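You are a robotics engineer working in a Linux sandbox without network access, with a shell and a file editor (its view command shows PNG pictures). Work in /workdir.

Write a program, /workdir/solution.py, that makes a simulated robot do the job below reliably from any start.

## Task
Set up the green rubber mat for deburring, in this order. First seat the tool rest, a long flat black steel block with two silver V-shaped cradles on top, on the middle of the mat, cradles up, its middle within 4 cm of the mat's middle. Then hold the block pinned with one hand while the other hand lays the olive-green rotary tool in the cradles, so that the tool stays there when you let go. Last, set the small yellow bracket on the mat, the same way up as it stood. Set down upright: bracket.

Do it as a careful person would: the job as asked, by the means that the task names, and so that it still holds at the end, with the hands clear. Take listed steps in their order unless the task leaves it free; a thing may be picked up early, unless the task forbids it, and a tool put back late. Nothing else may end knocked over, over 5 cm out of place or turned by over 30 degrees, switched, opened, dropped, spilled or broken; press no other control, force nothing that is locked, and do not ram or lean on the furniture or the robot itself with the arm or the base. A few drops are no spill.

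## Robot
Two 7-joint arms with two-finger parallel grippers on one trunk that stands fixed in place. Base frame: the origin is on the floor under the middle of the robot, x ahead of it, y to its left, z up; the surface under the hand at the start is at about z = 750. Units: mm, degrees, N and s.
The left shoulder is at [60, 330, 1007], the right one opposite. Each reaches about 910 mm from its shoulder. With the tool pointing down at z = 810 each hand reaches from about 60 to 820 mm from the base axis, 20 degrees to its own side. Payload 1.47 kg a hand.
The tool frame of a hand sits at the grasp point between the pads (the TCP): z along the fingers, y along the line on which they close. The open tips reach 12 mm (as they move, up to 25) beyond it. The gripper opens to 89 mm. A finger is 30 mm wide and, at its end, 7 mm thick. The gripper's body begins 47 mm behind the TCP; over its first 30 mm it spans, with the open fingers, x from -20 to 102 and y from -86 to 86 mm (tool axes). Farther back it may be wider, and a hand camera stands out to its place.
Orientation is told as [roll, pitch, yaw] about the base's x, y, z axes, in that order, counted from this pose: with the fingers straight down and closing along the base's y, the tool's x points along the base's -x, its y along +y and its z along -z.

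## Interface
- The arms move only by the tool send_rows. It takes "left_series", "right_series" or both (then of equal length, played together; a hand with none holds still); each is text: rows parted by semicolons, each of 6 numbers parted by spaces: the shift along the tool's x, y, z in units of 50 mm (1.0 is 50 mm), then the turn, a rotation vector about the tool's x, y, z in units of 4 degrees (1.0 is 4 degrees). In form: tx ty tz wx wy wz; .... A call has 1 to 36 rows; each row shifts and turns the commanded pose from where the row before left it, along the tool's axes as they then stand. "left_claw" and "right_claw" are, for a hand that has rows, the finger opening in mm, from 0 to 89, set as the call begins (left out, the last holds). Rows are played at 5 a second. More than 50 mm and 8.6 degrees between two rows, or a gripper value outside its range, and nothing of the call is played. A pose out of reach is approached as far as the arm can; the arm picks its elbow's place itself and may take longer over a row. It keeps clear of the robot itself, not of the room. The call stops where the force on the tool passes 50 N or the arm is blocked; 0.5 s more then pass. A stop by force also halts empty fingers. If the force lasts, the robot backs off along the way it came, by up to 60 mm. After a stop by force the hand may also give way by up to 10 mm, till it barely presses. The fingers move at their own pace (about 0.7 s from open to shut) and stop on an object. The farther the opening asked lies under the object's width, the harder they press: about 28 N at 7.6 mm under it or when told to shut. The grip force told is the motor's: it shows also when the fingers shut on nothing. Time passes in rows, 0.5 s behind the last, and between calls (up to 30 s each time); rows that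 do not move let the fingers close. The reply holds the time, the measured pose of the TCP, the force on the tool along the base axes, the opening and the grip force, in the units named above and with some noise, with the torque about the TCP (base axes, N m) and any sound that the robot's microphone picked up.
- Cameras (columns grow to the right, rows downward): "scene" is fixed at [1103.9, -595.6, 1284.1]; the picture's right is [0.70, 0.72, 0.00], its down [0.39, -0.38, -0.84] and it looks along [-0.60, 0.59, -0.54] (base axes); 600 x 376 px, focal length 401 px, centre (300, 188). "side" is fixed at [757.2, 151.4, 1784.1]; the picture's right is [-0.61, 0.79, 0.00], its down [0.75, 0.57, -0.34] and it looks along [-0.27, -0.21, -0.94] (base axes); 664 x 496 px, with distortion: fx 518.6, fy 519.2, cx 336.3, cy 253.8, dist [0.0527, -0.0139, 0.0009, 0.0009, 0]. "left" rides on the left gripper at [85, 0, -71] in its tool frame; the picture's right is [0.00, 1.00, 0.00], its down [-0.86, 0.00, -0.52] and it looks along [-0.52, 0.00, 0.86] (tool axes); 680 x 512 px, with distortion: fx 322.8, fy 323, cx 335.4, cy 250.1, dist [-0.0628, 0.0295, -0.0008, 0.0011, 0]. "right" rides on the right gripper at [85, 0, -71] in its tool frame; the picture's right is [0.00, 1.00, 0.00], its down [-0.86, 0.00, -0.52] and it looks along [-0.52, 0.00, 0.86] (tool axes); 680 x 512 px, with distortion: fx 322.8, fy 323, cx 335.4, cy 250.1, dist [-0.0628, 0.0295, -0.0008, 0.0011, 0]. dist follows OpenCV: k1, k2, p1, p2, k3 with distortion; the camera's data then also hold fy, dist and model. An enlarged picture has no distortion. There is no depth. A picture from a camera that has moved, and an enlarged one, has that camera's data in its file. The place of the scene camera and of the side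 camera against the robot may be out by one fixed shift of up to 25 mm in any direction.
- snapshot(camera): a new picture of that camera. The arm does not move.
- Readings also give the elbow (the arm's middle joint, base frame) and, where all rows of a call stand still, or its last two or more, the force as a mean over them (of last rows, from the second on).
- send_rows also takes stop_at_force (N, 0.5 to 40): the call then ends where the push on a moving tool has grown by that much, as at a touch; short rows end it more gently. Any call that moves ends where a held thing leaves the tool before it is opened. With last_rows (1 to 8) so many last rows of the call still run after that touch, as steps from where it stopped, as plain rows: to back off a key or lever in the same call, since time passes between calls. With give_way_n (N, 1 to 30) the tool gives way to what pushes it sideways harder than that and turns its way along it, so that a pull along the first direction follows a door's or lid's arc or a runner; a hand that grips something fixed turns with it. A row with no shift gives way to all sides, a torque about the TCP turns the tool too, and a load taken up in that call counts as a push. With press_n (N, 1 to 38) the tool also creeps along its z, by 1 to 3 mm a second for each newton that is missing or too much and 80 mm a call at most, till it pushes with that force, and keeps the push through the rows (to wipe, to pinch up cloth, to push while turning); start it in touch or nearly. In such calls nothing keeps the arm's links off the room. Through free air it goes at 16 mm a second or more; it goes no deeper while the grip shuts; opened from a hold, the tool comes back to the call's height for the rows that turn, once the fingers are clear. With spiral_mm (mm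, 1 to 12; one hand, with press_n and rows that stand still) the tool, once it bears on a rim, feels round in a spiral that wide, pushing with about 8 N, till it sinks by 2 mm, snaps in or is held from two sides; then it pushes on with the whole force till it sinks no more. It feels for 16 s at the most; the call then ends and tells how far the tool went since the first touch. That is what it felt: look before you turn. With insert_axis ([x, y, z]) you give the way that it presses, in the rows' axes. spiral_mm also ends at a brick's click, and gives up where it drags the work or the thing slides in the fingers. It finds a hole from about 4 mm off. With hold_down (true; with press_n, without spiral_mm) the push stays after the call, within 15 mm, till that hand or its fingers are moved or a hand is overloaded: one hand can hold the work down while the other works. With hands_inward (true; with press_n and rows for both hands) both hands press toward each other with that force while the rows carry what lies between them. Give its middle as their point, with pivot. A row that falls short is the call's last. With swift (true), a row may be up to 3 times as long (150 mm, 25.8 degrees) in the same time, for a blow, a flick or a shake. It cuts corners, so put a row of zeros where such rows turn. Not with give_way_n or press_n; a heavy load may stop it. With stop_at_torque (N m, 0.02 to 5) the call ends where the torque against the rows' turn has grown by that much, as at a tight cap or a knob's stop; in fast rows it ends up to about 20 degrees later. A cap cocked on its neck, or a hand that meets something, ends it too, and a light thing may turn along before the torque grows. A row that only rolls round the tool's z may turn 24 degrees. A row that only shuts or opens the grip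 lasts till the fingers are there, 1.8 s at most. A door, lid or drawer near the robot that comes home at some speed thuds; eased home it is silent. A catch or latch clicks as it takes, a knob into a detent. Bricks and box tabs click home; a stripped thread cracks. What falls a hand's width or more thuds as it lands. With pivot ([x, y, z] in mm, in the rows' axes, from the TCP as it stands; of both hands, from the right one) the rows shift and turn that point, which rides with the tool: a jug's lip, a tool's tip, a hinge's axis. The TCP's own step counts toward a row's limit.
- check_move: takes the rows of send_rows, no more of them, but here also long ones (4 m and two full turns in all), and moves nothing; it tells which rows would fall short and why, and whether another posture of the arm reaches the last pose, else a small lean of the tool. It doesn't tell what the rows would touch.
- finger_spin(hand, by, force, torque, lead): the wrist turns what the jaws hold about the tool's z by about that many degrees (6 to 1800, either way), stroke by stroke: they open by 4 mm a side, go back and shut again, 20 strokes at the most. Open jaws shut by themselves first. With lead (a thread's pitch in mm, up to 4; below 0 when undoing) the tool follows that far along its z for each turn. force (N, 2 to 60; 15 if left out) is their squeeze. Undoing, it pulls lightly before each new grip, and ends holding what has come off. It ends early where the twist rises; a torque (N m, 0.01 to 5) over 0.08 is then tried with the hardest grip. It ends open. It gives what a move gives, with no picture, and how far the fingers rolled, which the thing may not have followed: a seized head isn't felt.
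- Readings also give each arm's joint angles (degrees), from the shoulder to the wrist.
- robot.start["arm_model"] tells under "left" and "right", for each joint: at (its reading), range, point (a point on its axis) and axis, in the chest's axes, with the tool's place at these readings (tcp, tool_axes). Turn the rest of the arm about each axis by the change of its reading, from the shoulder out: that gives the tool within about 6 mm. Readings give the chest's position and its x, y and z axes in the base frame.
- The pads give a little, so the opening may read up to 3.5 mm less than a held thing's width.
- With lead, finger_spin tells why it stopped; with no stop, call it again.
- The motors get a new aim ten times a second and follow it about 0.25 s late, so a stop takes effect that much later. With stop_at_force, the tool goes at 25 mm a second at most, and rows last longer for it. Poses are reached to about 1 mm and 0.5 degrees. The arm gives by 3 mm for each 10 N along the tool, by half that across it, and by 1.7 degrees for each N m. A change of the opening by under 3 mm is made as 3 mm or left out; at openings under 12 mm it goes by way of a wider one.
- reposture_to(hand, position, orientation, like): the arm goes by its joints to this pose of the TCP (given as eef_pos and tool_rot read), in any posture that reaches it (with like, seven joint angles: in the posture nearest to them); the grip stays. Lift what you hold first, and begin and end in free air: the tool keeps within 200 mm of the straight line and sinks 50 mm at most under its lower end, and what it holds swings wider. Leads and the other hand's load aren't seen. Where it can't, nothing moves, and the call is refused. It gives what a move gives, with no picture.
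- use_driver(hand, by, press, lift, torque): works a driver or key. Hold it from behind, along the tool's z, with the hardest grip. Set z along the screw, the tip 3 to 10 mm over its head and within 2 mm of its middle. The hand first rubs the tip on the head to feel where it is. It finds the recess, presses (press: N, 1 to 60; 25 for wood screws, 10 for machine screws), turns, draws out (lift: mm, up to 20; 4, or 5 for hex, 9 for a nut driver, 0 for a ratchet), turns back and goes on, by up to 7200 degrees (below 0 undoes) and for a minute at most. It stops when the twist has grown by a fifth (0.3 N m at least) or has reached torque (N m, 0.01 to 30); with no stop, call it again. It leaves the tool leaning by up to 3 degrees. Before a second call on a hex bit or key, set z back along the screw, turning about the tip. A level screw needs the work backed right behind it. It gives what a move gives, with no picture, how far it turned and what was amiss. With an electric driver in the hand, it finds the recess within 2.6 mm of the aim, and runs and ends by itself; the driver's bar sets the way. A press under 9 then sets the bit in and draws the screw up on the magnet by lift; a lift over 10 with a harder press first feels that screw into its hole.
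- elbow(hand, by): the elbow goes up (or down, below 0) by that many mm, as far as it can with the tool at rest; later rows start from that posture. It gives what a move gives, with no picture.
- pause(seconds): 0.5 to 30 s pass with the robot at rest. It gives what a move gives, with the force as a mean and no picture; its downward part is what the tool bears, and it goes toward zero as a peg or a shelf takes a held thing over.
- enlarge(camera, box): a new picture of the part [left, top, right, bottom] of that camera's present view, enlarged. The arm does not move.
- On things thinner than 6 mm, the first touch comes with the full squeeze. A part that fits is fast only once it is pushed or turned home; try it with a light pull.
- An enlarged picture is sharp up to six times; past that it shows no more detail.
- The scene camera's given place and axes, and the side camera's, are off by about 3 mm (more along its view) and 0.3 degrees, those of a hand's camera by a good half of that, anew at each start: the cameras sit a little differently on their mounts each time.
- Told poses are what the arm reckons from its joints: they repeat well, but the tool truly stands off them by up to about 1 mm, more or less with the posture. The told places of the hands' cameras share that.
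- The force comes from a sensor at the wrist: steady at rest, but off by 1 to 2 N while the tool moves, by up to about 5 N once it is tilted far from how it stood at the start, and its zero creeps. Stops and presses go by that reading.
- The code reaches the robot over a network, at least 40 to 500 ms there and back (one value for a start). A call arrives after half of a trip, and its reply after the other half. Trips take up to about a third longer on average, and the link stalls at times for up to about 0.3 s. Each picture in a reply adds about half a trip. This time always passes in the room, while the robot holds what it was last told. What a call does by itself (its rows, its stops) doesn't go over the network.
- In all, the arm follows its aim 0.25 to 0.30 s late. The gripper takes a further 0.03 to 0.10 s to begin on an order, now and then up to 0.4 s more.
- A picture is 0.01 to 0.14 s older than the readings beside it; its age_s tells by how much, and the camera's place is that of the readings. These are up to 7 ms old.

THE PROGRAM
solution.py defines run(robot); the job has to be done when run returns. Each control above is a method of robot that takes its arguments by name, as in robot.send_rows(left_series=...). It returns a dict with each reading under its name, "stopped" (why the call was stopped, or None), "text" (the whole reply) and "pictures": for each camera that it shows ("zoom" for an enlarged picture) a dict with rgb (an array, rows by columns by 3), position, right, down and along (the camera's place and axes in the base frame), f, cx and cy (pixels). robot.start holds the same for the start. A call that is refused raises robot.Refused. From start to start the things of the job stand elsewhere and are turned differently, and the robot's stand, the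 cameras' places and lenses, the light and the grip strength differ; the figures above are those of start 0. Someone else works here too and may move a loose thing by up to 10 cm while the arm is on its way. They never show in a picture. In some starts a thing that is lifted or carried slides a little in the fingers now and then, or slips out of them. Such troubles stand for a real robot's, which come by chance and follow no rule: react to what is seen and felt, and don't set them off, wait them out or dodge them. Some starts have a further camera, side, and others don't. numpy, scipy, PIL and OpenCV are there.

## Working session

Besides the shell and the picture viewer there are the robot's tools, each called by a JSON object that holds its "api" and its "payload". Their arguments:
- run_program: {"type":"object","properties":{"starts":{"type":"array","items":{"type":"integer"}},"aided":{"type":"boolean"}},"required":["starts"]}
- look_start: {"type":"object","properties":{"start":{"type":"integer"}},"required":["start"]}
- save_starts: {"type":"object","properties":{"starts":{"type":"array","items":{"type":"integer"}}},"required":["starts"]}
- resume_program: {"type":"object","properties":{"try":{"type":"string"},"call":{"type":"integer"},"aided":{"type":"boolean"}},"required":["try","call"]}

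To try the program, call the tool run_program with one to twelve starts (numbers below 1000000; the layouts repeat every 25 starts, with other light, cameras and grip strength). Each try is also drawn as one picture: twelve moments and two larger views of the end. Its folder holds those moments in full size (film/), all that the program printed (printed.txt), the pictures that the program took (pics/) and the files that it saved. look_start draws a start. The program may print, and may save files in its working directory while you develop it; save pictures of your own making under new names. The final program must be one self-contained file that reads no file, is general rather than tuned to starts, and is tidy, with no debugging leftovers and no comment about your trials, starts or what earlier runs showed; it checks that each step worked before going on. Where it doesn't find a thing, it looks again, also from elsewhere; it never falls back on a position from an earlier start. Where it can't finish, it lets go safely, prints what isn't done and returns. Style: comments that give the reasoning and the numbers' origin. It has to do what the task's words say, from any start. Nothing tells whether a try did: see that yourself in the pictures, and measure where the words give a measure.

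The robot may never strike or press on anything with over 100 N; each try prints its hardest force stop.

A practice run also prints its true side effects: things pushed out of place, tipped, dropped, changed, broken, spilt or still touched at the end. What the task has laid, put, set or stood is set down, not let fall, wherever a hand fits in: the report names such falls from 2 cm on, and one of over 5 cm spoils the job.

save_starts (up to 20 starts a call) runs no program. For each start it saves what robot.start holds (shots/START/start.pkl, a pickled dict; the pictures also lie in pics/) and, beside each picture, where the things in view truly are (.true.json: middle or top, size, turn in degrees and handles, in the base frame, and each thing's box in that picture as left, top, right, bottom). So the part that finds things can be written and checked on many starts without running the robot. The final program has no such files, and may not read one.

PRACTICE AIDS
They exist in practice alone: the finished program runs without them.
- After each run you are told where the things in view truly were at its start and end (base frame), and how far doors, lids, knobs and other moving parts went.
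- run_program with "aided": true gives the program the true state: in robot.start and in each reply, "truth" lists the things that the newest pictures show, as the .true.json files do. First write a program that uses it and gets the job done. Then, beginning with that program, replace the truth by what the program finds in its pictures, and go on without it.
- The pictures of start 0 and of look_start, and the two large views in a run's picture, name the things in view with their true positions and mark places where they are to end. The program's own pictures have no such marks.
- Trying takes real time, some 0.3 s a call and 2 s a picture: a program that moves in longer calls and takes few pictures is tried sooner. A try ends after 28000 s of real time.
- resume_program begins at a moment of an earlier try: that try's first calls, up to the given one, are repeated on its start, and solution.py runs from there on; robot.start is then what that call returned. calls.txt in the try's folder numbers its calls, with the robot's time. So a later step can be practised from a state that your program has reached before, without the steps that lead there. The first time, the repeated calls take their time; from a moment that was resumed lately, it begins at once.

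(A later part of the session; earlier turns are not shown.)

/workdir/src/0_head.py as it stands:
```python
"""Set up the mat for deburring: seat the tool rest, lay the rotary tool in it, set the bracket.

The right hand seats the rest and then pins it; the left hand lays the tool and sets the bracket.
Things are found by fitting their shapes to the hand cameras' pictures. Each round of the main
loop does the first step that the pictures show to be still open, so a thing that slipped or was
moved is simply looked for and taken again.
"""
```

{"api": "run_program", "payload": {"starts": [23,31,33,40], "aided": true}}

```text
start 23: the program ran to its end; ended at 188 s after 104 calls; force stops 0; side effects: none; picture: runs/023_start23/film.png
truly, at the start (base frame, mm): iron rest middle [343.0, -361.0, 774.0], turned 8.0 degrees; green craft mat middle [595.0, -178.0, 751.0], turned -90.0 degrees; rotary tool middle [358.0, -60.0, 769.0], turned -90.0 degrees; iron rest top [343.0, -361.0, 778.0], turned 8.0 degrees; rough bracket middle [445.0, 168.0, 771.0], turned 31.0 degrees; filament tube middle [606.0, -594.0, 1097.0]; rotary tool power switch middle [364.0, -60.0, 793.0], turned to -7.0 degrees (shut -7.0, open 7.0); feeder tube middle [755.0, -535.0, 1129.0]; computer mouse middle [415.0, -528.0, 765.0], turned -96.0 degrees; grinding stone middle [264.0, -60.0, 767.0], turned to 0.0 degrees (shut 0.0, open 360.0); desk printer print head middle [587.0, -754.0, 924.0], slid to 0.0 (shut 0.0, open 140.0); desk printer gantry middle [641.0, -754.0, 896.0], slid to -0.0 (shut 0.0, open 240.0); orange test lead middle [794.0, -460.0, 753.0]; black build plate middle [580.0, -799.0, 854.0], turned -90.0 degrees; desk printer bed middle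 [588.0, -797.0, 846.0], slid to 0.0 (shut 0.0, open 110.0)
truly, at the end (base frame, mm): iron rest middle [596.0, -181.0, 776.0], turned -158.0 degrees; green craft mat middle [597.0, -178.0, 751.0], turned -90.0 degrees; rotary tool middle [587.0, -153.0, 804.0], turned -157.0 degrees; iron rest top [596.0, -181.0, 780.0], turned -158.0 degrees; rough bracket middle [482.0, -139.0, 773.0], turned 32.0 degrees; grinding stone middle [552.0, -66.0, 802.0], turned to -0.2 degrees (shut 0.0, open 360.0); rotary tool power switch middle [576.0, -164.0, 822.0], turned to -7.0 degrees (shut -7.0, open 7.0); computer mouse middle [415.0, -528.0, 765.0], turned -96.0 degrees; filament tube middle [606.0, -594.0, 1097.0]; feeder tube middle [755.0, -535.0, 1129.0]; desk printer print head middle [587.0, -754.0, 924.0], slid to 0.0 (shut 0.0, open 140.0)
truly, parts that move: rotary tool power switch turns from -7 (shut) to 7 (open) degrees: -7 at the start, -7 to -7 on the way, -7 at the end; grinding stone turns from 0 (shut) to 360 (open) degrees: 0 at the start, -0.5 to 0 on the way, -0.2 at the end; desk printer print head slides from 0 (shut) to 140 (open) mm: 0 at the start, 0 to 0 on the way, 0 at the end; desk printer gantry slides from 0 (shut) to 240 (open) mm: -0 at the start, -0 to -0 on the way, -0 at the end; desk printer bed slides from 0 (shut) to 110 (open) mm: 0 at the start, 0 to 0 on the way, 0 at the end; laptop lid turns from 0 (shut) to 115 (open) degrees: -0 at the start, -0 to -0 on the way, -0 at the end; belt tension knob turns from 0 (shut) to 360 (open) degrees: 0 at the start, 0 to 0 on the way, 0 at the end; green organiser box left clip turns from 0 (shut) to 80 (open) degrees: 0 at the start, 0 to 0 on the way, 0 at the end
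Setback: test drop

start 31: the program ran to its end; ended at 242 s after 161 calls; force stops 0; side effects: none; picture: runs/023_start31/film.png
truly, at the start (base frame, mm): iron rest middle [335.0, -210.0, 774.0], turned -18.0 degrees; green craft mat middle [595.0, -128.0, 751.0], turned -90.0 degrees; rotary tool middle [358.0, -10.0, 769.0], turned -90.0 degrees; iron rest top [335.0, -210.0, 778.0], turned -18.0 degrees; rough bracket middle [551.0, 219.0, 771.0], turned -1.0 degrees; rotary tool power switch middle [364.0, -10.0, 793.0], turned to -7.0 degrees (shut -7.0, open 7.0); filament tube middle [606.0, -544.0, 1097.0]; computer mouse middle [415.0, -478.0, 765.0], turned -96.0 degrees; grinding stone middle [264.0, -10.0, 767.0], turned to 0.0 degrees (shut 0.0, open 360.0); feeder tube middle [755.0, -485.0, 1129.0]; laptop lid middle [440.0, 470.0, 774.0], turned to -0.0 degrees (shut 0.0, open 115.0); laptop middle [440.0, 470.0, 758.0], turned -90.0 degrees; usb stick middle [650.0, 430.0, 803.0], turned -90.0 degrees; usb hub middle [650.0, 430.0, 765.0], turned -90.0 degrees; usb cable middle [795.0, 225.0, 753.0]
truly, at the end (base frame, mm): iron rest middle [599.0, -128.0, 776.0], turned -158.0 degrees; green craft mat middle [598.0, -127.0, 751.0], turned -90.0 degrees; rotary tool middle [592.0, -110.0, 812.0], turned -61.0 degrees; iron rest top [599.0, -128.0, 780.0], turned -158.0 degrees; rough bracket middle [480.0, -100.0, 773.0], turned -47.0 degrees; grinding stone middle [557.0, -23.0, 810.0], turned to 0.5 degrees (shut 0.0, open 360.0); rotary tool power switch middle [573.0, -125.0, 812.0], turned to -7.0 degrees (shut -7.0, open 7.0); computer mouse middle [415.0, -478.0, 765.0], turned -96.0 degrees; filament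 tube middle [606.0, -544.0, 1097.0]; feeder tube middle [755.0, -485.0, 1129.0]; desk printer print head middle [587.0, -704.0, 924.0], slid to 0.0 (shut 0.0, open 140.0)
truly, parts that move: rotary tool power switch turns from -7 (shut) to 7 (open) degrees: -7 at the start, -7 to -7 on the way, -7 at the end; grinding stone turns from 0 (shut) to 360 (open) degrees: 0 at the start, 0 to 0.5 on the way, 0.5 at the end; laptop lid turns from 0 (shut) to 115 (open) degrees: -0 at the start, -0 to -0 on the way, -0 at the end; desk printer print head slides from 0 (shut) to 140 (open) mm: 0 at the start, 0 to 0 on the way, 0 at the end; green organiser box left clip turns from 0 (shut) to 80 (open) degrees: 0 at the start, 0 to 0 on the way, 0 at the end; green organiser box right clip turns from 0 (shut) to 80 (open) degrees: 0 at the start, 0 to 0 on the way, 0 at the end; blue spring clamp jaw turns from 0 (shut) to 38 (open) degrees: -0 at the start, -0 to -0 on the way, -0 at the end; green organiser box lid turns from 0 (shut) to 110 (open) degrees: -0 at the start, -0 to -0 on the way, -0 at the end
Setback: test drop
Setback: the tool rest is not where it was pinned

start 33: the program ran to its end; ended at 247 s after 150 calls; force stops 0; side effects: none; picture: runs/023_start33/film.png
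truly, at the start (base frame, mm): iron rest middle [336.0, -119.0, 774.0], turned 159.0 degrees; green craft mat middle [595.0, -78.0, 751.0], turned -90.0 degrees; rotary tool middle [358.0, 40.0, 769.0], turned -90.0 degrees; iron rest top [336.0, -119.0, 778.0], turned 159.0 degrees; rough bracket middle [524.0, 252.0, 771.0], turned 7.0 degrees; rotary tool power switch middle [364.0, 40.0, 793.0], turned to -7.0 degrees (shut -7.0, open 7.0); grinding stone middle [264.0, 40.0, 767.0], turned to 0.0 degrees (shut 0.0, open 360.0); filament tube middle [606.0, -494.0, 1097.0]; computer mouse middle [415.0, -428.0, 765.0], turned -96.0 degrees; feeder tube middle [755.0, -435.0, 1129.0]
truly, at the end (base frame, mm): iron rest middle [602.0, -81.0, 776.0], turned -158.0 degrees; green craft mat middle [598.0, -78.0, 751.0], turned -90.0 degrees; rotary tool middle [597.0, -62.0, 804.0], turned -160.0 degrees; iron rest top [602.0, -81.0, 780.0], turned -158.0 degrees; rough bracket middle [480.0, -40.0, 773.0], turned 6.0 degrees; grinding stone middle [562.0, 25.0, 802.0], turned to 0.5 degrees (shut 0.0, open 360.0); rotary tool power switch middle [616.0, -61.0, 819.0], turned to -7.0 degrees (shut -7.0, open 7.0); computer mouse middle [415.0, -428.0, 765.0], turned -96.0 degrees; filament tube middle [606.0, -494.0, 1097.0]; feeder tube middle [755.0, -435.0, 1129.0]
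truly, parts that move: rotary tool power switch turns from -7 (shut) to 7 (open) degrees: -7 at the start, -7 to -7 on the way, -7 at the end; grinding stone turns from 0 (shut) to 360 (open) degrees: 0 at the start, 0 to 0.5 on the way, 0.5 at the end; desk printer print head slides from 0 (shut) to 140 (open) mm: 0 at the start, 0 to 0 on the way, 0 at the end; laptop lid turns from 0 (shut) to 115 (open) degrees: -0 at the start, -0 to -0 on the way, -0 at the end; green organiser box left clip turns from 0 (shut) to 80 (open) degrees: 0 at the start, 0 to 0 on the way, 0 at the end; green organiser box right clip turns from 0 (shut) to 80 (open) degrees: 0 at the start, 0 to 0 on the way, 0 at the end; blue spring clamp jaw turns from 0 (shut) to 38 (open) degrees: -0 at the start, -0 to -0 on the way, -0 at the end; green organiser box lid turns from 0 (shut) to 110 (open) degrees: -0 at the start, -0 to -0 on the way, -0 at the end
Setback: test drop
Setback: the rotary tool does not stay in one place
Setback: test drop

start 40: the program ran to its end; ended at 136 s after 88 calls; force stops 0; side effects: none; picture: runs/023_start40/film.png
truly, at the start (base frame, mm): iron rest middle [381.0, -214.0, 774.0], turned -173.0 degrees; green craft mat middle [645.0, -78.0, 751.0], turned -90.0 degrees; rotary tool middle [408.0, 40.0, 769.0], turned -90.0 degrees; iron rest top [381.0, -214.0, 778.0], turned -173.0 degrees; rough bracket middle [574.0, 286.0, 771.0], turned 6.0 degrees; rotary tool power switch middle [414.0, 40.0, 793.0], turned to -7.0 degrees (shut -7.0, open 7.0); grinding stone middle [314.0, 40.0, 767.0], turned to 0.0 degrees (shut 0.0, open 360.0); computer mouse middle [465.0, -428.0, 765.0], turned -96.0 degrees; filament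 tube middle [656.0, -494.0, 1097.0]; laptop lid middle [490.0, 520.0, 774.0], turned to -0.0 degrees (shut 0.0, open 115.0); laptop middle [490.0, 520.0, 758.0], turned -90.0 degrees
truly, at the end (base frame, mm): iron rest middle [647.0, -84.0, 776.0], turned -158.0 degrees; green craft mat middle [647.0, -78.0, 751.0], turned -90.0 degrees; rotary tool middle [634.0, -57.0, 804.0], turned -159.0 degrees; iron rest top [647.0, -84.0, 780.0], turned -158.0 degrees; rough bracket middle [542.0, -41.0, 773.0], turned 4.0 degrees; grinding stone middle [599.0, 30.0, 802.0], turned to 0.1 degrees (shut 0.0, open 360.0); rotary tool power switch middle [650.0, -57.0, 822.0], turned to -7.0 degrees (shut -7.0, open 7.0); computer mouse middle [465.0, -428.0, 765.0], turned -96.0 degrees; filament tube middle [656.0, -494.0, 1097.0]
truly, parts that move: rotary tool power switch turns from -7 (shut) to 7 (open) degrees: -7 at the start, -7 to -7 on the way, -7 at the end; grinding stone turns from 0 (shut) to 360 (open) degrees: 0 at the start, -0.1 to 0.1 on the way, 0.1 at the end; laptop lid turns from 0 (shut) to 115 (open) degrees: -0 at the start, -0 to -0 on the way, -0 at the end; green organiser box left clip turns from 0 (shut) to 80 (open) degrees: 0 at the start, 0 to 0 on the way, 0 at the end; green organiser box right clip turns from 0 (shut) to 80 (open) degrees: 0 at the start, 0 to 0 on the way, 0 at the end; blue spring clamp jaw turns from 0 (shut) to 38 (open) degrees: -0 at the start, -0 to -0 on the way, -0 at the end; green organiser box lid turns from 0 (shut) to 110 (open) degrees: -0 at the start, -0 to -0 on the way, -0 at the end
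Setback: stopped in row 5 (right hand): the held thing left the tool; 
Setback: the rotary tool has slid too far in the fingers
Setback: test drop
```

```bash
cd /workdir && cat mk.sh && sh mk.sh && cmp solution.py final.py && wc -l solution.py && ls
```

```text
#!/bin/sh
cd /workdir; cat src/0_head.py src/a_geom.py src/b_vision.py src/c_hand.py src/d_job.py > final.py
cat final.py "$@" > solution.py; python3 -m py_compile solution.py
1136 solution.py
__pycache__
c1.py
c2.py
c3.py
c4.py
c5.py
c6.py
c7.py
c8.py
dev.py
ed.py
ev.py
ex1.py
ex2.py
ex3.py
ex4.py
ex5.py
final.py
g.py
lg.sh
lib0.py
lib1.py
mk.sh
montage.py
off.py
pics
plan.py
rep.sh
res.pkl
runs
shots
sim.py
sim2.py
sim3.py
solution.py
src
start0
stats.py
t1.py
tools_truth.py
tri.py
v
```

```bash
cd /workdir && cat src/0_head.py src/a_geom.py src/b_vision.py
```

```text
"""Set up the mat for deburring: seat the tool rest, lay the rotary tool in it, set the bracket.

The right hand seats the rest and then pins it; the left hand lays the tool and sets the bracket.
Things are found by fitting their shapes to the hand cameras' pictures. Each round of the main
loop does the first step that the pictures show to be still open, so a thing that slipped or was
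moved is simply looked for and taken again.
"""
from collections import Counter, namedtuple
from contextlib import suppress
from functools import lru_cache
from itertools import product

import cv2
import numpy as np
from scipy.optimize import minimize
from scipy.spatial import ConvexHull
from scipy.spatial.transform import Rotation

# ---------------------------------------------------------------------------------- geometry
# Lengths are in mm, angles in degrees. A pose, of a thing or of a hand, is the array
# [x, y, z, heading, tilt]: its own x axis points along `heading` and rises by `tilt`.
# A hand's own frame has x toward its camera and z from the fingertips to the wrist.

BENCH_Z = 750.0                     # given with the task
MAT_Z = 752.0                       # the mat is 2 mm thick
TOOL_AXES = np.diag([1, -1, -1])    # from a hand's own frame to the robot's tool frame


def wrap(angle, middle=0):
    """The same direction, as an angle within 180 degrees of `middle`."""
    return (angle - middle + 180) % 360 - 180 + middle


def axes(pose):
    heading, tilt = np.radians(pose[3:5])
    ch, sh, ct, st = np.cos(heading), np.sin(heading), np.cos(tilt), np.sin(tilt)
    return np.array([[ch * ct, -sh, -ch * st], [sh * ct, ch, -sh * st], [st, 0, ct]])


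def place(points, pose):
    """Points of a body's own frame, in the base frame."""
    return np.asarray(points, float) @ axes(pose).T + pose[:3]


def local(points, pose):
    """Points of the base frame, in a body's own frame."""
    return (np.asarray(points, float) - pose[:3]) @ axes(pose)


def moved(pose, ahead=0, left=0, up=0):
    """The pose, shifted level along and across its heading, and straight up."""
    return np.r_[place([ahead, left, up], np.r_[pose[:4], 0]), pose[3:]]


def box(x, y, z):
    return np.array(list(product(x, y, z)), float)


def prism(profile, y):
    """A convex outline in the x-z plane, drawn out along y."""
    return np.array([(x, side, z) for x, z in profile for side in y], float)


def rounded_box(half_sizes, radius):
    angles = np.radians(np.arange(0, 91, 22.5))
    octant = [(np.cos(a) * np.cos(b), np.sin(a) * np.cos(b), np.sin(b)) for a in angles for b in angles]
    corner = np.array(half_sizes) - radius + radius * np.unique(np.round(octant, 6), axis=0)
    return np.vstack([corner * signs for signs in product((-1, 1), repeat=3)])


def rod(x, radius):
    """A cylinder round the x axis."""
    angles = np.radians(np.arange(0, 360, 30))
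    return np.array([(end, radius * np.cos(a), radius * np.sin(a)) for end in x for a in angles])


def skin(solids, spacing=5):
    """Points all over the surfaces of convex solids, to measure clearances with."""
    points = []
    for solid in solids:
        for a, b, c in solid[ConvexHull(solid).simplices]:
            n = int(max(np.linalg.norm([a - b, b - c, c - a], axis=1)) / spacing) + 1
            i, j = np.tril_indices(n + 1)
            points.append(a + (np.outer(i, b - a) + np.outer(j, c - b)) / n)
    points = np.vstack(points)
    return points[np.unique(np.round(points / spacing), axis=0, return_index=True)[1]]


class Body:
    """A rigid shape made of convex solids."""

    directions = np.array([d / np.linalg.norm(d) for d in product(range(-2, 3), repeat=3) if np.gcd.reduce(d) == 1])

    def __init__(self, solids):
        self.solids = solids
        self.skin = skin(solids)
        self.extents = [(solid @ self.directions.T).max(axis=0) for solid in solids]

    def gap(self, pose, points, limit=25):
        """How far off the nearest of the points is, up to `limit`; below 0 if one is inside. A point
        is at least as far from a solid as it lies beyond the solid's extent in any one direction."""
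        points = local(points, pose)
        for solid, extent in zip(self.solids, self.extents):
            low, high = solid.min(axis=0) - max(limit, 0), solid.max(axis=0) + max(limit, 0)
            near = points[((points > low) & (points < high)).all(axis=1)]
            limit = (near @ self.directions.T - extent).max(axis=1).min(initial=limit)
        return limit


class Thing(Body):
    """A body whose solids have colours; they are listed so that later ones hide earlier ones."""

    def __init__(self, name, colour, footprint, colour_height, origin_height, parts):
        super().__init__([solid for _, solid in parts])
        self.name, self.colour, self.footprint, self.parts = name, colour, footprint, parts
        self.colour_height = colour_height      # where most of its main colour shows
        self.origin_height = origin_height      # when it lies on the bench or the mat
        self.colours = list(dict.fromkeys(colour for colour, _ in parts))


# The sizes below were measured in close pictures from the hand cameras.

MAT = Thing("mat", "teal", (370, 500), 2, 0, [("teal", box((-185, 185), (-250, 250), (0, 2)))])

# The rest: a 170 x 60 x 8 plate; x points to its long free end. Each cradle is 6 thick and
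# 50 wide, and its V runs from 28 high in the notch to 48 at the tips.
CRADLES = (-50, 35)
REST = Thing("tool rest", "black", (170, 60), 10, 0, [
    ("black", box((-85, 85), (-30, 30), (0, 8))),
    *[("steel", np.vstack([box((x - 3, x + 3), [0], (8, 28)), box((x - 3, x + 3), [y], (8, 46))]))
      for x in CRADLES for y in (-24, 24)],
    *[("silver", np.vstack([box((x - 3, x + 3), [0], (26, 29)), box((x - 3, x + 3), [y], (44, 47))]))
      for x in CRADLES for y in (-24, 24)]])

# The rotary tool: the origin is the middle of its 110 x 36 x 36 body, x points to its rear.
# Collar, spindle and stone stand out in front; the rocker switch is on top.
TOOL = Thing("rotary tool", "olive", (110, 36), 22, 18.5, [
    ("any", rod((-103, -79), 3)),
    ("pink", rod((-117, -103), 5)),
    ("black", rod((-79, -55), 10)),
    ("olive", rounded_box((55.5, 18, 18), 11)),
    ("switch", box((-20, 9), (-10, 10), (17, 24.5)))])
# How it looks once it has rolled: the body shows 36 to 42 wide, and the switch may be anywhere.
ROLLED_TOOL = Thing(TOOL.name, "olive", (110, 36), 22, 18.5, [
    *TOOL.parts[:3], ("olive", np.vstack([rod((-49, 49), 20), rod((-55.5, 55.5), 12)]))])

# The bracket: a 45 x 30 foot, a 42 high upright at -x, and a thin gusset between the two.
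BRACKET = Thing("bracket", "yellow", (45, 30), 15, 0, [
    ("yellow", box((-22.5, 22.5), (-15, 15), (0, 5))),
    ("yellow", box((-22.5, -17.5), (-15, 15), (0, 42))),
    ("yellow", prism([(15, 5), (-17.5, 5), (-17.5, 37)], (-2, 2)))])


def tip_length(opening):
    """How far the fingertips reach beyond the TCP; measured by touching the bench."""
    return np.interp(opening, [0, 30, 45, 60, 75, 89], [24, 24.6, 23.1, 20.8, 16.7, 12])


@lru_cache(maxsize=None)
def hand_body(opening):
    """A hand in its own frame, from the task's figures and from pictures of the other hand."""
    inner, tip = opening / 2, -tip_length(opening)
    pad = np.vstack([box((-15.5, 15.5), (inner, inner + 7), [tip]),
                     box((-15.5, 15.5), (inner, inner + 13), (tip + 8, tip + 44))])
    link = np.vstack([box((-12, 12), (inner + 4, inner + 14), [tip + 36]),
                      box((-12, 12), (inner * 0.7 + 5, inner * 0.8 + 52), (48, 70))])
    housing = np.vstack([box((-25, 25), (-52, 52), [45]), box((-37, 37), (-52, 52), (80, 155))])
    plug = box((-56, -30), (-18, 18), (80, 120))
    camera = box((35, 108), (-18, 18), (66, 125))
    wrist = box((-40, 40), (-40, 40), (155, 290))
    return Body([pad, pad * (1, -1, 1), link, link * (1, -1, 1), housing, plug, camera, wrist])


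# ------------------------------------------------------------------------------------ vision

LEVEL = [0, 1, 3]       # the parts of a pose that are open for a thing on a level surface
CELL = 4                # of the map of the bench


def ramp(value, no, yes):
    """Evidence that runs from -1 where `value` is at `no` to +1 where it is at `yes`."""
    return np.clip(2 * (value - no) / (yes - no) - 1, -1, 1)


def every(*evidence):
    return np.minimum.reduce(evidence)


def log_colours(rgb):
    """Redness, blueness and brightness as logarithms, which a shadow or a tint only shifts."""
    red, green, blue = cv2.split(np.log(cv2.GaussianBlur(rgb.astype(np.float32), (0, 0), 0.9) + 4))
    return np.dstack([red - green, blue - green, green])


class View:
    """One picture, freed of distortion, as maps of evidence for each colour of the job."""

    def __init__(self, picture):
        lens = np.array([[picture["f"], 0, picture["cx"]],
                         [0, picture.get("fy", picture["f"]), picture["cy"]], [0, 0, 1]])
        rgb, dist = picture["rgb"], np.array(picture.get("dist", np.zeros(5)), float)
        self.eye = np.array(picture["position"], float)
        self.matrix = lens @ np.array([picture[k] for k in ("right", "down", "along")])
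        self.colours = log_colours(cv2.undistort(rgb, lens, dist))
        self.seen = (cv2.undistort(np.full(rgb.shape[:2], 255, np.uint8), lens, dist) > 250).astype(np.uint8)
        self.evidence = {}

    def pixels(self, points):
        """Where points show; those not clearly in front of the lens are left out."""
        rays = (points - self.eye) @ self.matrix.T
        rays = rays[rays[:, 2] > 10]
        return rays[:, :2] / rays[:, 2:]

    def paint(self, canvas, points, value, corner=(0, 0)):
        """Fill the outline of a convex solid, to a sixteenth of a pixel."""
        pixels = self.pixels(points) - corner
        if len(pixels) > 2:
            cv2.fillConvexPoly(canvas, cv2.convexHull(np.round(pixels * 16).astype(np.int32)), value, shift=4)

    def draw(self, thing, pose, shape, corner=(0, 0)):
        """For each pixel, which of the thing's colours should show there, counted from 1."""
        labels = np.zeros(shape, np.uint8)
        for colour, solid in thing.parts:
            self.paint(labels, place(solid, pose), thing.colours.index(colour) + 1, corner)
        return labels

    def outline(self, body, pose, margin):
        mask = np.zeros_like(self.seen)
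        for solid in body.solids:
            self.paint(mask, place(solid, pose), 1)
        return cv2.dilate(mask, np.ones((2 * margin + 1,) * 2, np.uint8))

    def hide(self, body, pose, margin):
        """What this body covers counts neither for nor against anything."""
        self.seen[self.outline(body, pose, margin) > 0] = 0

    def plan(self, image, z, cell):
        """An image as a map of the level z: row i, column j is at x = i cells, y = j cells - 700."""
        to_pixel = self.matrix @ np.array([[0, cell, 0], [cell, 0, -700], [0, 0, z]] - np.outer(self.eye, [0, 0, 1]))
        j, i = np.meshgrid(np.arange(1400 // cell, dtype=np.float32), np.arange(1100 // cell, dtype=np.float32))
        u, v, depth = (row[0] * j + row[1] * i + row[2] for row in to_pixel.astype(np.float32))
        depth[depth < 10] = np.nan
        return cv2.remap(image.astype(np.float32), np.nan_to_num(u / depth, nan=-9),
                         np.nan_to_num(v / depth, nan=-9), cv2.INTER_LINEAR)

    def bench_colour(self):
        """The commonest colour that could be the pale bench: this camera's tint and gain.
        The bench's beige is (0.06, -0.23) in redness and blueness; a tint adds up to 0.2."""
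        red, blue, bright = pool = self.colours[self.seen > 0].T
        pool = pool[:, (abs(red - 0.06) < 0.18) & (abs(blue + 0.23) < 0.2) & (bright > np.log(50))]
        colour = np.array([0.06, -0.23, np.log(120)])
        for spread in (0.3, 0.12, 0.06, 0.06):
            near = np.hypot(*(pool[:2].T - colour[:2]).T) < spread
            if near.sum() > 500:
                colour = np.median(pool[:, near], axis=1)
        return colour

    def classify(self, bench):
        """Colours are told against the bench's. Each ramp spans the gap between the values seen
        on the thing and on its nearest neighbour in colour."""
        red, blue, bright = cv2.split((self.colours - bench).astype(np.float32))
        teal = every(ramp(red, -0.17, -0.33), ramp(blue, -0.2, -0.05), ramp(blue + red, 0.1, -0.05))
        olive = every(ramp(blue + red, -0.12, -0.36), ramp(blue, -0.03, -0.17), ramp(red, 0.05, -0.05))
        matt = blue - 0.7 * np.clip(bright, 0, 0.5)     # gloss makes the bracket brighter and bluer
        yellow = every(ramp(matt, -0.2, -0.55), ramp(red, -0.15, -0.05), ramp(red + matt / 2, 0.1, -0.1))
        pink = ramp(red, 0.15, 0.35)
        plain = -np.maximum.reduce([teal, olive, yellow, pink])
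        # Steel is bluer than the bench, while a shadow keeps the bench's tint.
        black = every(ramp(bright - 2 * np.clip(blue, 0, 0.2), -0.6, -1.1), plain)
        steel = every(np.maximum(black, ramp(blue, 0.06, 0.16)), plain)
        silver = every(ramp(bright, -1.1, -0.4), steel)
        bare = every(ramp(abs(red), 0.2, 0.12), ramp(blue, -0.2, -0.12), ramp(blue, 0.2, 0.12), -black)
        self.evidence = dict(teal=teal, olive=olive, yellow=yellow, pink=pink, black=black, switch=black,
                             steel=steel, silver=silver, bench=bare, any=np.zeros_like(teal))

    def candidates(self, thing, count):
        """Rough poses: where a level patch of the thing's size and colour has none of it around."""
        cell = 5 if thing is MAT else 2
        plan = self.plan(self.evidence[thing.colour] * self.seen, BENCH_Z + thing.colour_height, cell)
        half = int(np.hypot(*thing.footprint) / 2 + 20) // cell
        y, x = np.meshgrid(*[np.arange(-half, half + 1) * cell] * 2)
        headings, scores = np.arange(0, 180, 10), []
        for a in np.radians(headings):
            out = np.maximum(abs(x * np.cos(a) + y * np.sin(a)) - thing.footprint[0] / 2,
                             abs(y * np.cos(a) - x * np.sin(a)) - thing.footprint[1] / 2)
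            inside, ring = out < 0, (out > 4) & (out < 18)
            scores.append(cv2.filter2D(plan, -1, inside / inside.sum() - 0.6 * ring / ring.sum(),
                                       borderType=cv2.BORDER_CONSTANT))
        best, turn = np.max(scores, axis=0), np.argmax(scores, axis=0)
        for _ in range(count):
            i, j = np.unravel_index(best.argmax(), best.shape)
            if best[i, j] > 0.75:       # a perfect patch scores 1.6
                yield np.array([i * cell, j * cell - 700, BENCH_Z + thing.origin_height, headings[turn[i, j]], 0.0])
            cv2.circle(best, (int(j), int(i)), half, 0, -1)

    def fit(self, thing, pose, free=LEVEL):
        """Shift the free parts of the pose till the drawn thing covers the most evidence.
        Gives that pose and the evidence covered."""
        pose, score = np.array(pose, float), 0
        for step in (6, 2):     # the second, finer search also frees a first one that stalled
            pixels = self.pixels(place(np.vstack(thing.solids), pose))
            if len(pixels) == 0:
                break
            margin = 20 + 0.15 * np.ptp(pixels, axis=0).max()
            left, top = np.clip(pixels.min(axis=0) - margin, 0, self.seen.shape[::-1]).astype(int)
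            right, bottom = np.clip(pixels.max(axis=0) + margin, 0, self.seen.shape[::-1]).astype(int)
            if right <= left or bottom <= top:
                break
            window = np.s_[top:bottom, left:right]
            maps = [self.evidence[name][window] * self.seen[window] for name in thing.colours]

            def loss(values):
                pose[free] = values
                labels = self.draw(thing, pose, maps[0].shape, (left, top))
                return -sum(float(evidence[labels == k + 1].sum()) for k, evidence in enumerate(maps))

            simplex = pose[free] + np.vstack([np.zeros(len(free)), step * np.eye(len(free))])
            result = minimize(loss, pose[free], method="Nelder-Mead",
                              options=dict(initial_simplex=simplex, xatol=0.15, fatol=np.inf))
            pose[free], score = result.x, -result.fun
        return pose, score

    def rate(self, thing, pose):
        """The share of the thing that is in sight, and the mean evidence (1 at best) for each
        of its colours and for a `ring` of other colours round it."""
        pixels = np.round(self.pixels(place(thing.skin, pose))).astype(int)
        pixels = pixels[((pixels >= 0) & (pixels < self.seen.shape[::-1])).all(axis=1)]
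        rating = {"in sight": self.seen[pixels[:, 1], pixels[:, 0]].sum() / len(thing.skin)}
        labels, seen = self.draw(thing, pose, self.seen.shape), self.seen > 0
        ring = self.outline(thing, pose, 8) > self.outline(thing, pose, 2)
        zones = [(name, labels == k + 1, self.evidence[name]) for k, name in enumerate(thing.colours)]
        for name, zone, evidence in zones + [("ring", ring, -self.evidence[thing.colour])]:
            rating[name] = evidence[zone & seen].sum() / max((zone & seen).sum(), 20)
        return rating

    def shows(self, thing, pose, in_sight):
        """Whether the picture bears the pose out: 0.4 means that 70 % of the pixels agree. A thing of
        like colour fails in its outline, or lacks the cradles' silver or the tool's black collar."""
        rating = self.rate(thing, pose)
        return (rating["in sight"] > in_sight and min(rating[thing.colour], rating["ring"]) > 0.4
                and min(rating.get("silver", 0), rating.get("black", 0)) >= 0)


class BenchMap:
    """What the bench and the mat are bare of, from views in which the job's things are hidden."""

    def __init__(self, views, mat):
        def anywhere(name):
            return np.max([view.plan(view.evidence[name] * view.seen, BENCH_Z, CELL) for view in views], axis=0) > 0.3

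        self.mat, self.bench, dark = anywhere("teal"), anywhere("bench"), anywhere("black")
        # The front edge: where, going from the mat toward the robot, the bench's colour ends.
        edge, middle = int(mat[0] - 200) // CELL, int(mat[1] + 700) // CELL
        while edge > 0 and self.bench[edge, max(middle - 75, 0):middle + 75].mean() > 0.15:
            edge -= 1
        # Dark things on the bench are obstacles, taken to be as high as a computer mouse.
        dark[:edge + 3] = False
        dark = cv2.morphologyEx((dark & ~self.bench & ~self.mat).astype(np.uint8), cv2.MORPH_OPEN, np.ones((3, 3)))
        rims = np.argwhere(dark > cv2.erode(dark, np.ones((3, 3)))) * CELL - (0, 700)
        self.clutter = np.vstack([np.c_[rims, np.full(len(rims), BENCH_Z + height)] for height in (12, 24, 35)])

    @staticmethod
    def spots(surface, room):
        """Places 20 mm apart with that much bare surface round them, as x and y."""
        size = 2 * (room // CELL) + 1
        share = cv2.blur(surface.astype(np.float32), (size, size), borderType=cv2.BORDER_CONSTANT)
        return np.argwhere(share[::5, ::5] > 0.93) * 5 * CELL - (0, 700)
```

```bash
cd /workdir && cat src/c_hand.py
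```

```text
# ------------------------------------------------------------------------------------- hands

HOVER = 58      # a hand this far over its grip clears the tallest thing, a cradle (48), by 10
RELEASE = 28    # opened by this much, the fingers clear the switch of a tool that rolls
EASY_POSTURE = np.array([35, 0, 0, 115, 0, 70, 0])      # joint angles of either arm, elbow up


class Setback(Exception):
    """A step went wrong in a way that calls for letting go, a fresh look and another attempt."""


# Where and how a hand takes a thing: the pads' place along the thing's x, the fingertips' height
# over its origin, the hand's heading against the thing's (0 or 180), the hand's tilt, the
# opening on the way in, the width that the fingers should then find, and how much more it may be.
Grip = namedtuple("Grip", "x tip_height turn lean opening width leeway", defaults=[0])


def hand_on(pose, grip):
    """The pose of a hand that has this grip on a thing in this pose."""
    lean, side = np.radians(grip.lean), np.cos(np.radians(grip.turn))
    # A leaning finger's lowest point is a corner, half its width (15.5) off its middle line,
    # and the part of the pad that grips lies about 15 beyond the TCP.
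    up = grip.tip_height + tip_length(grip.width) * np.cos(lean) + 15.5 * abs(np.sin(lean))
    tcp = place([grip.x - side * 15 * np.sin(lean), 0, up], pose)
    return np.r_[tcp, pose[3] + grip.turn, grip.lean + side * pose[4]]


def held_by(hand, grip):
    """The pose of a thing that a hand in this pose has in this grip."""
    pose = np.r_[0, 0, 0, hand[3] - grip.turn, (hand[4] - grip.lean) * np.cos(np.radians(grip.turn))]
    pose[:3] = hand[:3] - hand_on(pose, grip)[:3]
    return pose


def steps(path, length, angle):
    """The poses along a path, after its first, at most so far and so many degrees apart."""
    for a, b in zip(path, path[1:]):
        count = int(max(np.linalg.norm(b[:3] - a[:3]) / length, np.linalg.norm(b[3:] - a[3:]) / angle)) + 1
        yield from np.linspace(a, b, count + 1)[1:]


class Hand:
    """One arm: its readings, its reach and its moves."""

    def __init__(self, robot, side, readings):
        self.robot, self.side, self.readings = robot, side, readings
        self.sign = 1 if side == "left" else -1
        self.shoulder = np.array([60, 330 * self.sign, 1007])
        self.load = None    # the thing in the fingers, and the grip on it

    def read(self, name):
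        return np.array(self.readings[f"{self.side}_{name}"], float)

    @property
    def pose(self):
        position, (_, pitch, yaw) = self.read("eef_pos"), self.read("tool_rot")
        heading = wrap(yaw + 180, self.facing(position) + self.sign * self.read("joint angles")[6])
        return np.r_[position, heading, pitch]

    @property
    def opening(self):
        return int(round(float(self.read("grip_width"))))

    def facing(self, point):
        """The heading away from the shoulder, at which the last joint is about mid-range."""
        return np.degrees(np.arctan2(point[1] - self.shoulder[1], point[0] - self.shoulder[0]))

    def unwound(self, pose):
        """The pose with its heading so counted that no move sweeps through that joint's stop."""
        return np.r_[pose[:3], wrap(pose[3], self.facing(pose)), pose[4]]

    def spare_reach(self, pose):
        """From the arm model: the wrist's centre is 246.7 behind the TCP and 76 beside the tool's
        axis, and its distance from the shoulder runs from 127 to 649 over the elbow's range."""
        x, y, z = local(self.shoulder, pose)
        distance = np.hypot(np.hypot(x, y) - 76, z - 246.7)
        return min(distance - 127, 649 - distance)

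    def reaches(self, pose):
        """The last joint stops at 175; the elbow's place shifts its reading by up to 20."""
        return self.spare_reach(pose) > 2 and abs(wrap(pose[3] - self.facing(pose))) < 156

    def is_twisted(self):
        """Near the shoulder, the first and third joints can drift against each other. They then
        meet their stops when the arm stretches."""
        return abs(self.read("joint angles") - EASY_POSTURE)[[0, 2]].max() > 80

    def untwist(self):
        like = np.r_[EASY_POSTURE[:6], self.read("joint angles")[6]]
        with suppress(self.robot.Refused):      # the arm may well manage as it is
            self.readings.update(self.robot.reposture_to(
                hand=self.side, position=self.read("eef_pos").tolist(),
                orientation=self.read("tool_rot").tolist(), like=like.tolist()))

    def send(self, rows, opening=None, **options):
        """Play rows, 36 a call. True if they ended at a touch that was asked for."""
        for first in range(0, len(rows), 36):
            options[f"{self.side}_series"] = "; ".join(
                " ".join(f"{value:.4f}" for value in row) for row in rows[first:first + 36])
            if opening is not None:
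                options[f"{self.side}_claw"] = opening
            reply = self.robot.send_rows(**options)
            self.readings.update(reply)
            if reply["stopped"] and "as much as was asked" in reply["stopped"]:
                return True
            if reply["stopped"]:
                raise Setback(reply["stopped"])
        return False

    def move(self, path, step=45, **options):
        """Follow the poses from where the hand is, `step` mm a row. True if it ended at a touch."""
        position = self.read("eef_pos")
        frame = Rotation.from_euler("xyz", self.read("tool_rot"), degrees=True).as_matrix() @ np.diag([-1, 1, -1])
        rows = []
        for pose in steps([self.pose] + [self.unwound(pose) for pose in path], step, 7.5):
            turned = axes(pose) @ TOOL_AXES
            rows.append(np.r_[frame.T @ (pose[:3] - position) / 50,
                              Rotation.from_matrix(frame.T @ turned).as_rotvec(degrees=True) / 4])
            position, frame = pose[:3], turned
        return self.send(rows, **options)

    def go(self, *path, **options):
        """Follow the poses and make sure of the last: a long turning move may end a little short."""
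        def error():
            return np.linalg.norm(self.pose - self.unwound(path[-1]))

        self.move(path, **options)
        if error() > 2:
            self.move(path[-1:], step=20)
        if error() > 6:
            raise Setback(f"the {self.side} hand fell short of its aim")

    def set_opening(self, opening):
        self.send([np.zeros(6)], opening)

    def pause(self, seconds):
        self.readings.update(self.robot.pause(seconds=seconds))

    def feel_down(self, expected_z, slack):
        """Go down till something pushes back with 4 N, at most `slack` under the expected height.
        The force reading jumps by up to 2 N in motion, so an early touch has to come twice."""
        goal, touch = self.pose, np.inf
        goal[2] = expected_z - slack
        while self.move([goal], stop_at_force=4):
            if self.pose[2] < expected_z + 3 or touch - self.pose[2] < 1.5:
                return True
            touch = self.pose[2]
        return False

    def check_hold(self, grip):
        """The fingers must stand at the thing's width and press. When their force has gone, a
        second shows whether they catch the thing again or close on nothing."""
        if self.read("gripper_force") < 8:
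            self.pause(1)
        if not -2 <= self.opening - grip.width <= 2 + grip.leeway:
            raise Setback(f"the {self.side} fingers stand at {self.opening} mm, not {grip.width}")

    def release(self):
        """Open a little first, so that the thing settles between the fingers and cannot topple or
        roll; then open wide and rise clear of it."""
        width = self.opening
        for extra in (4, RELEASE):
            self.set_opening(min(width + extra, 89))
        self.load = None
        self.go(moved(self.pose, up=HOVER), step=25)
```

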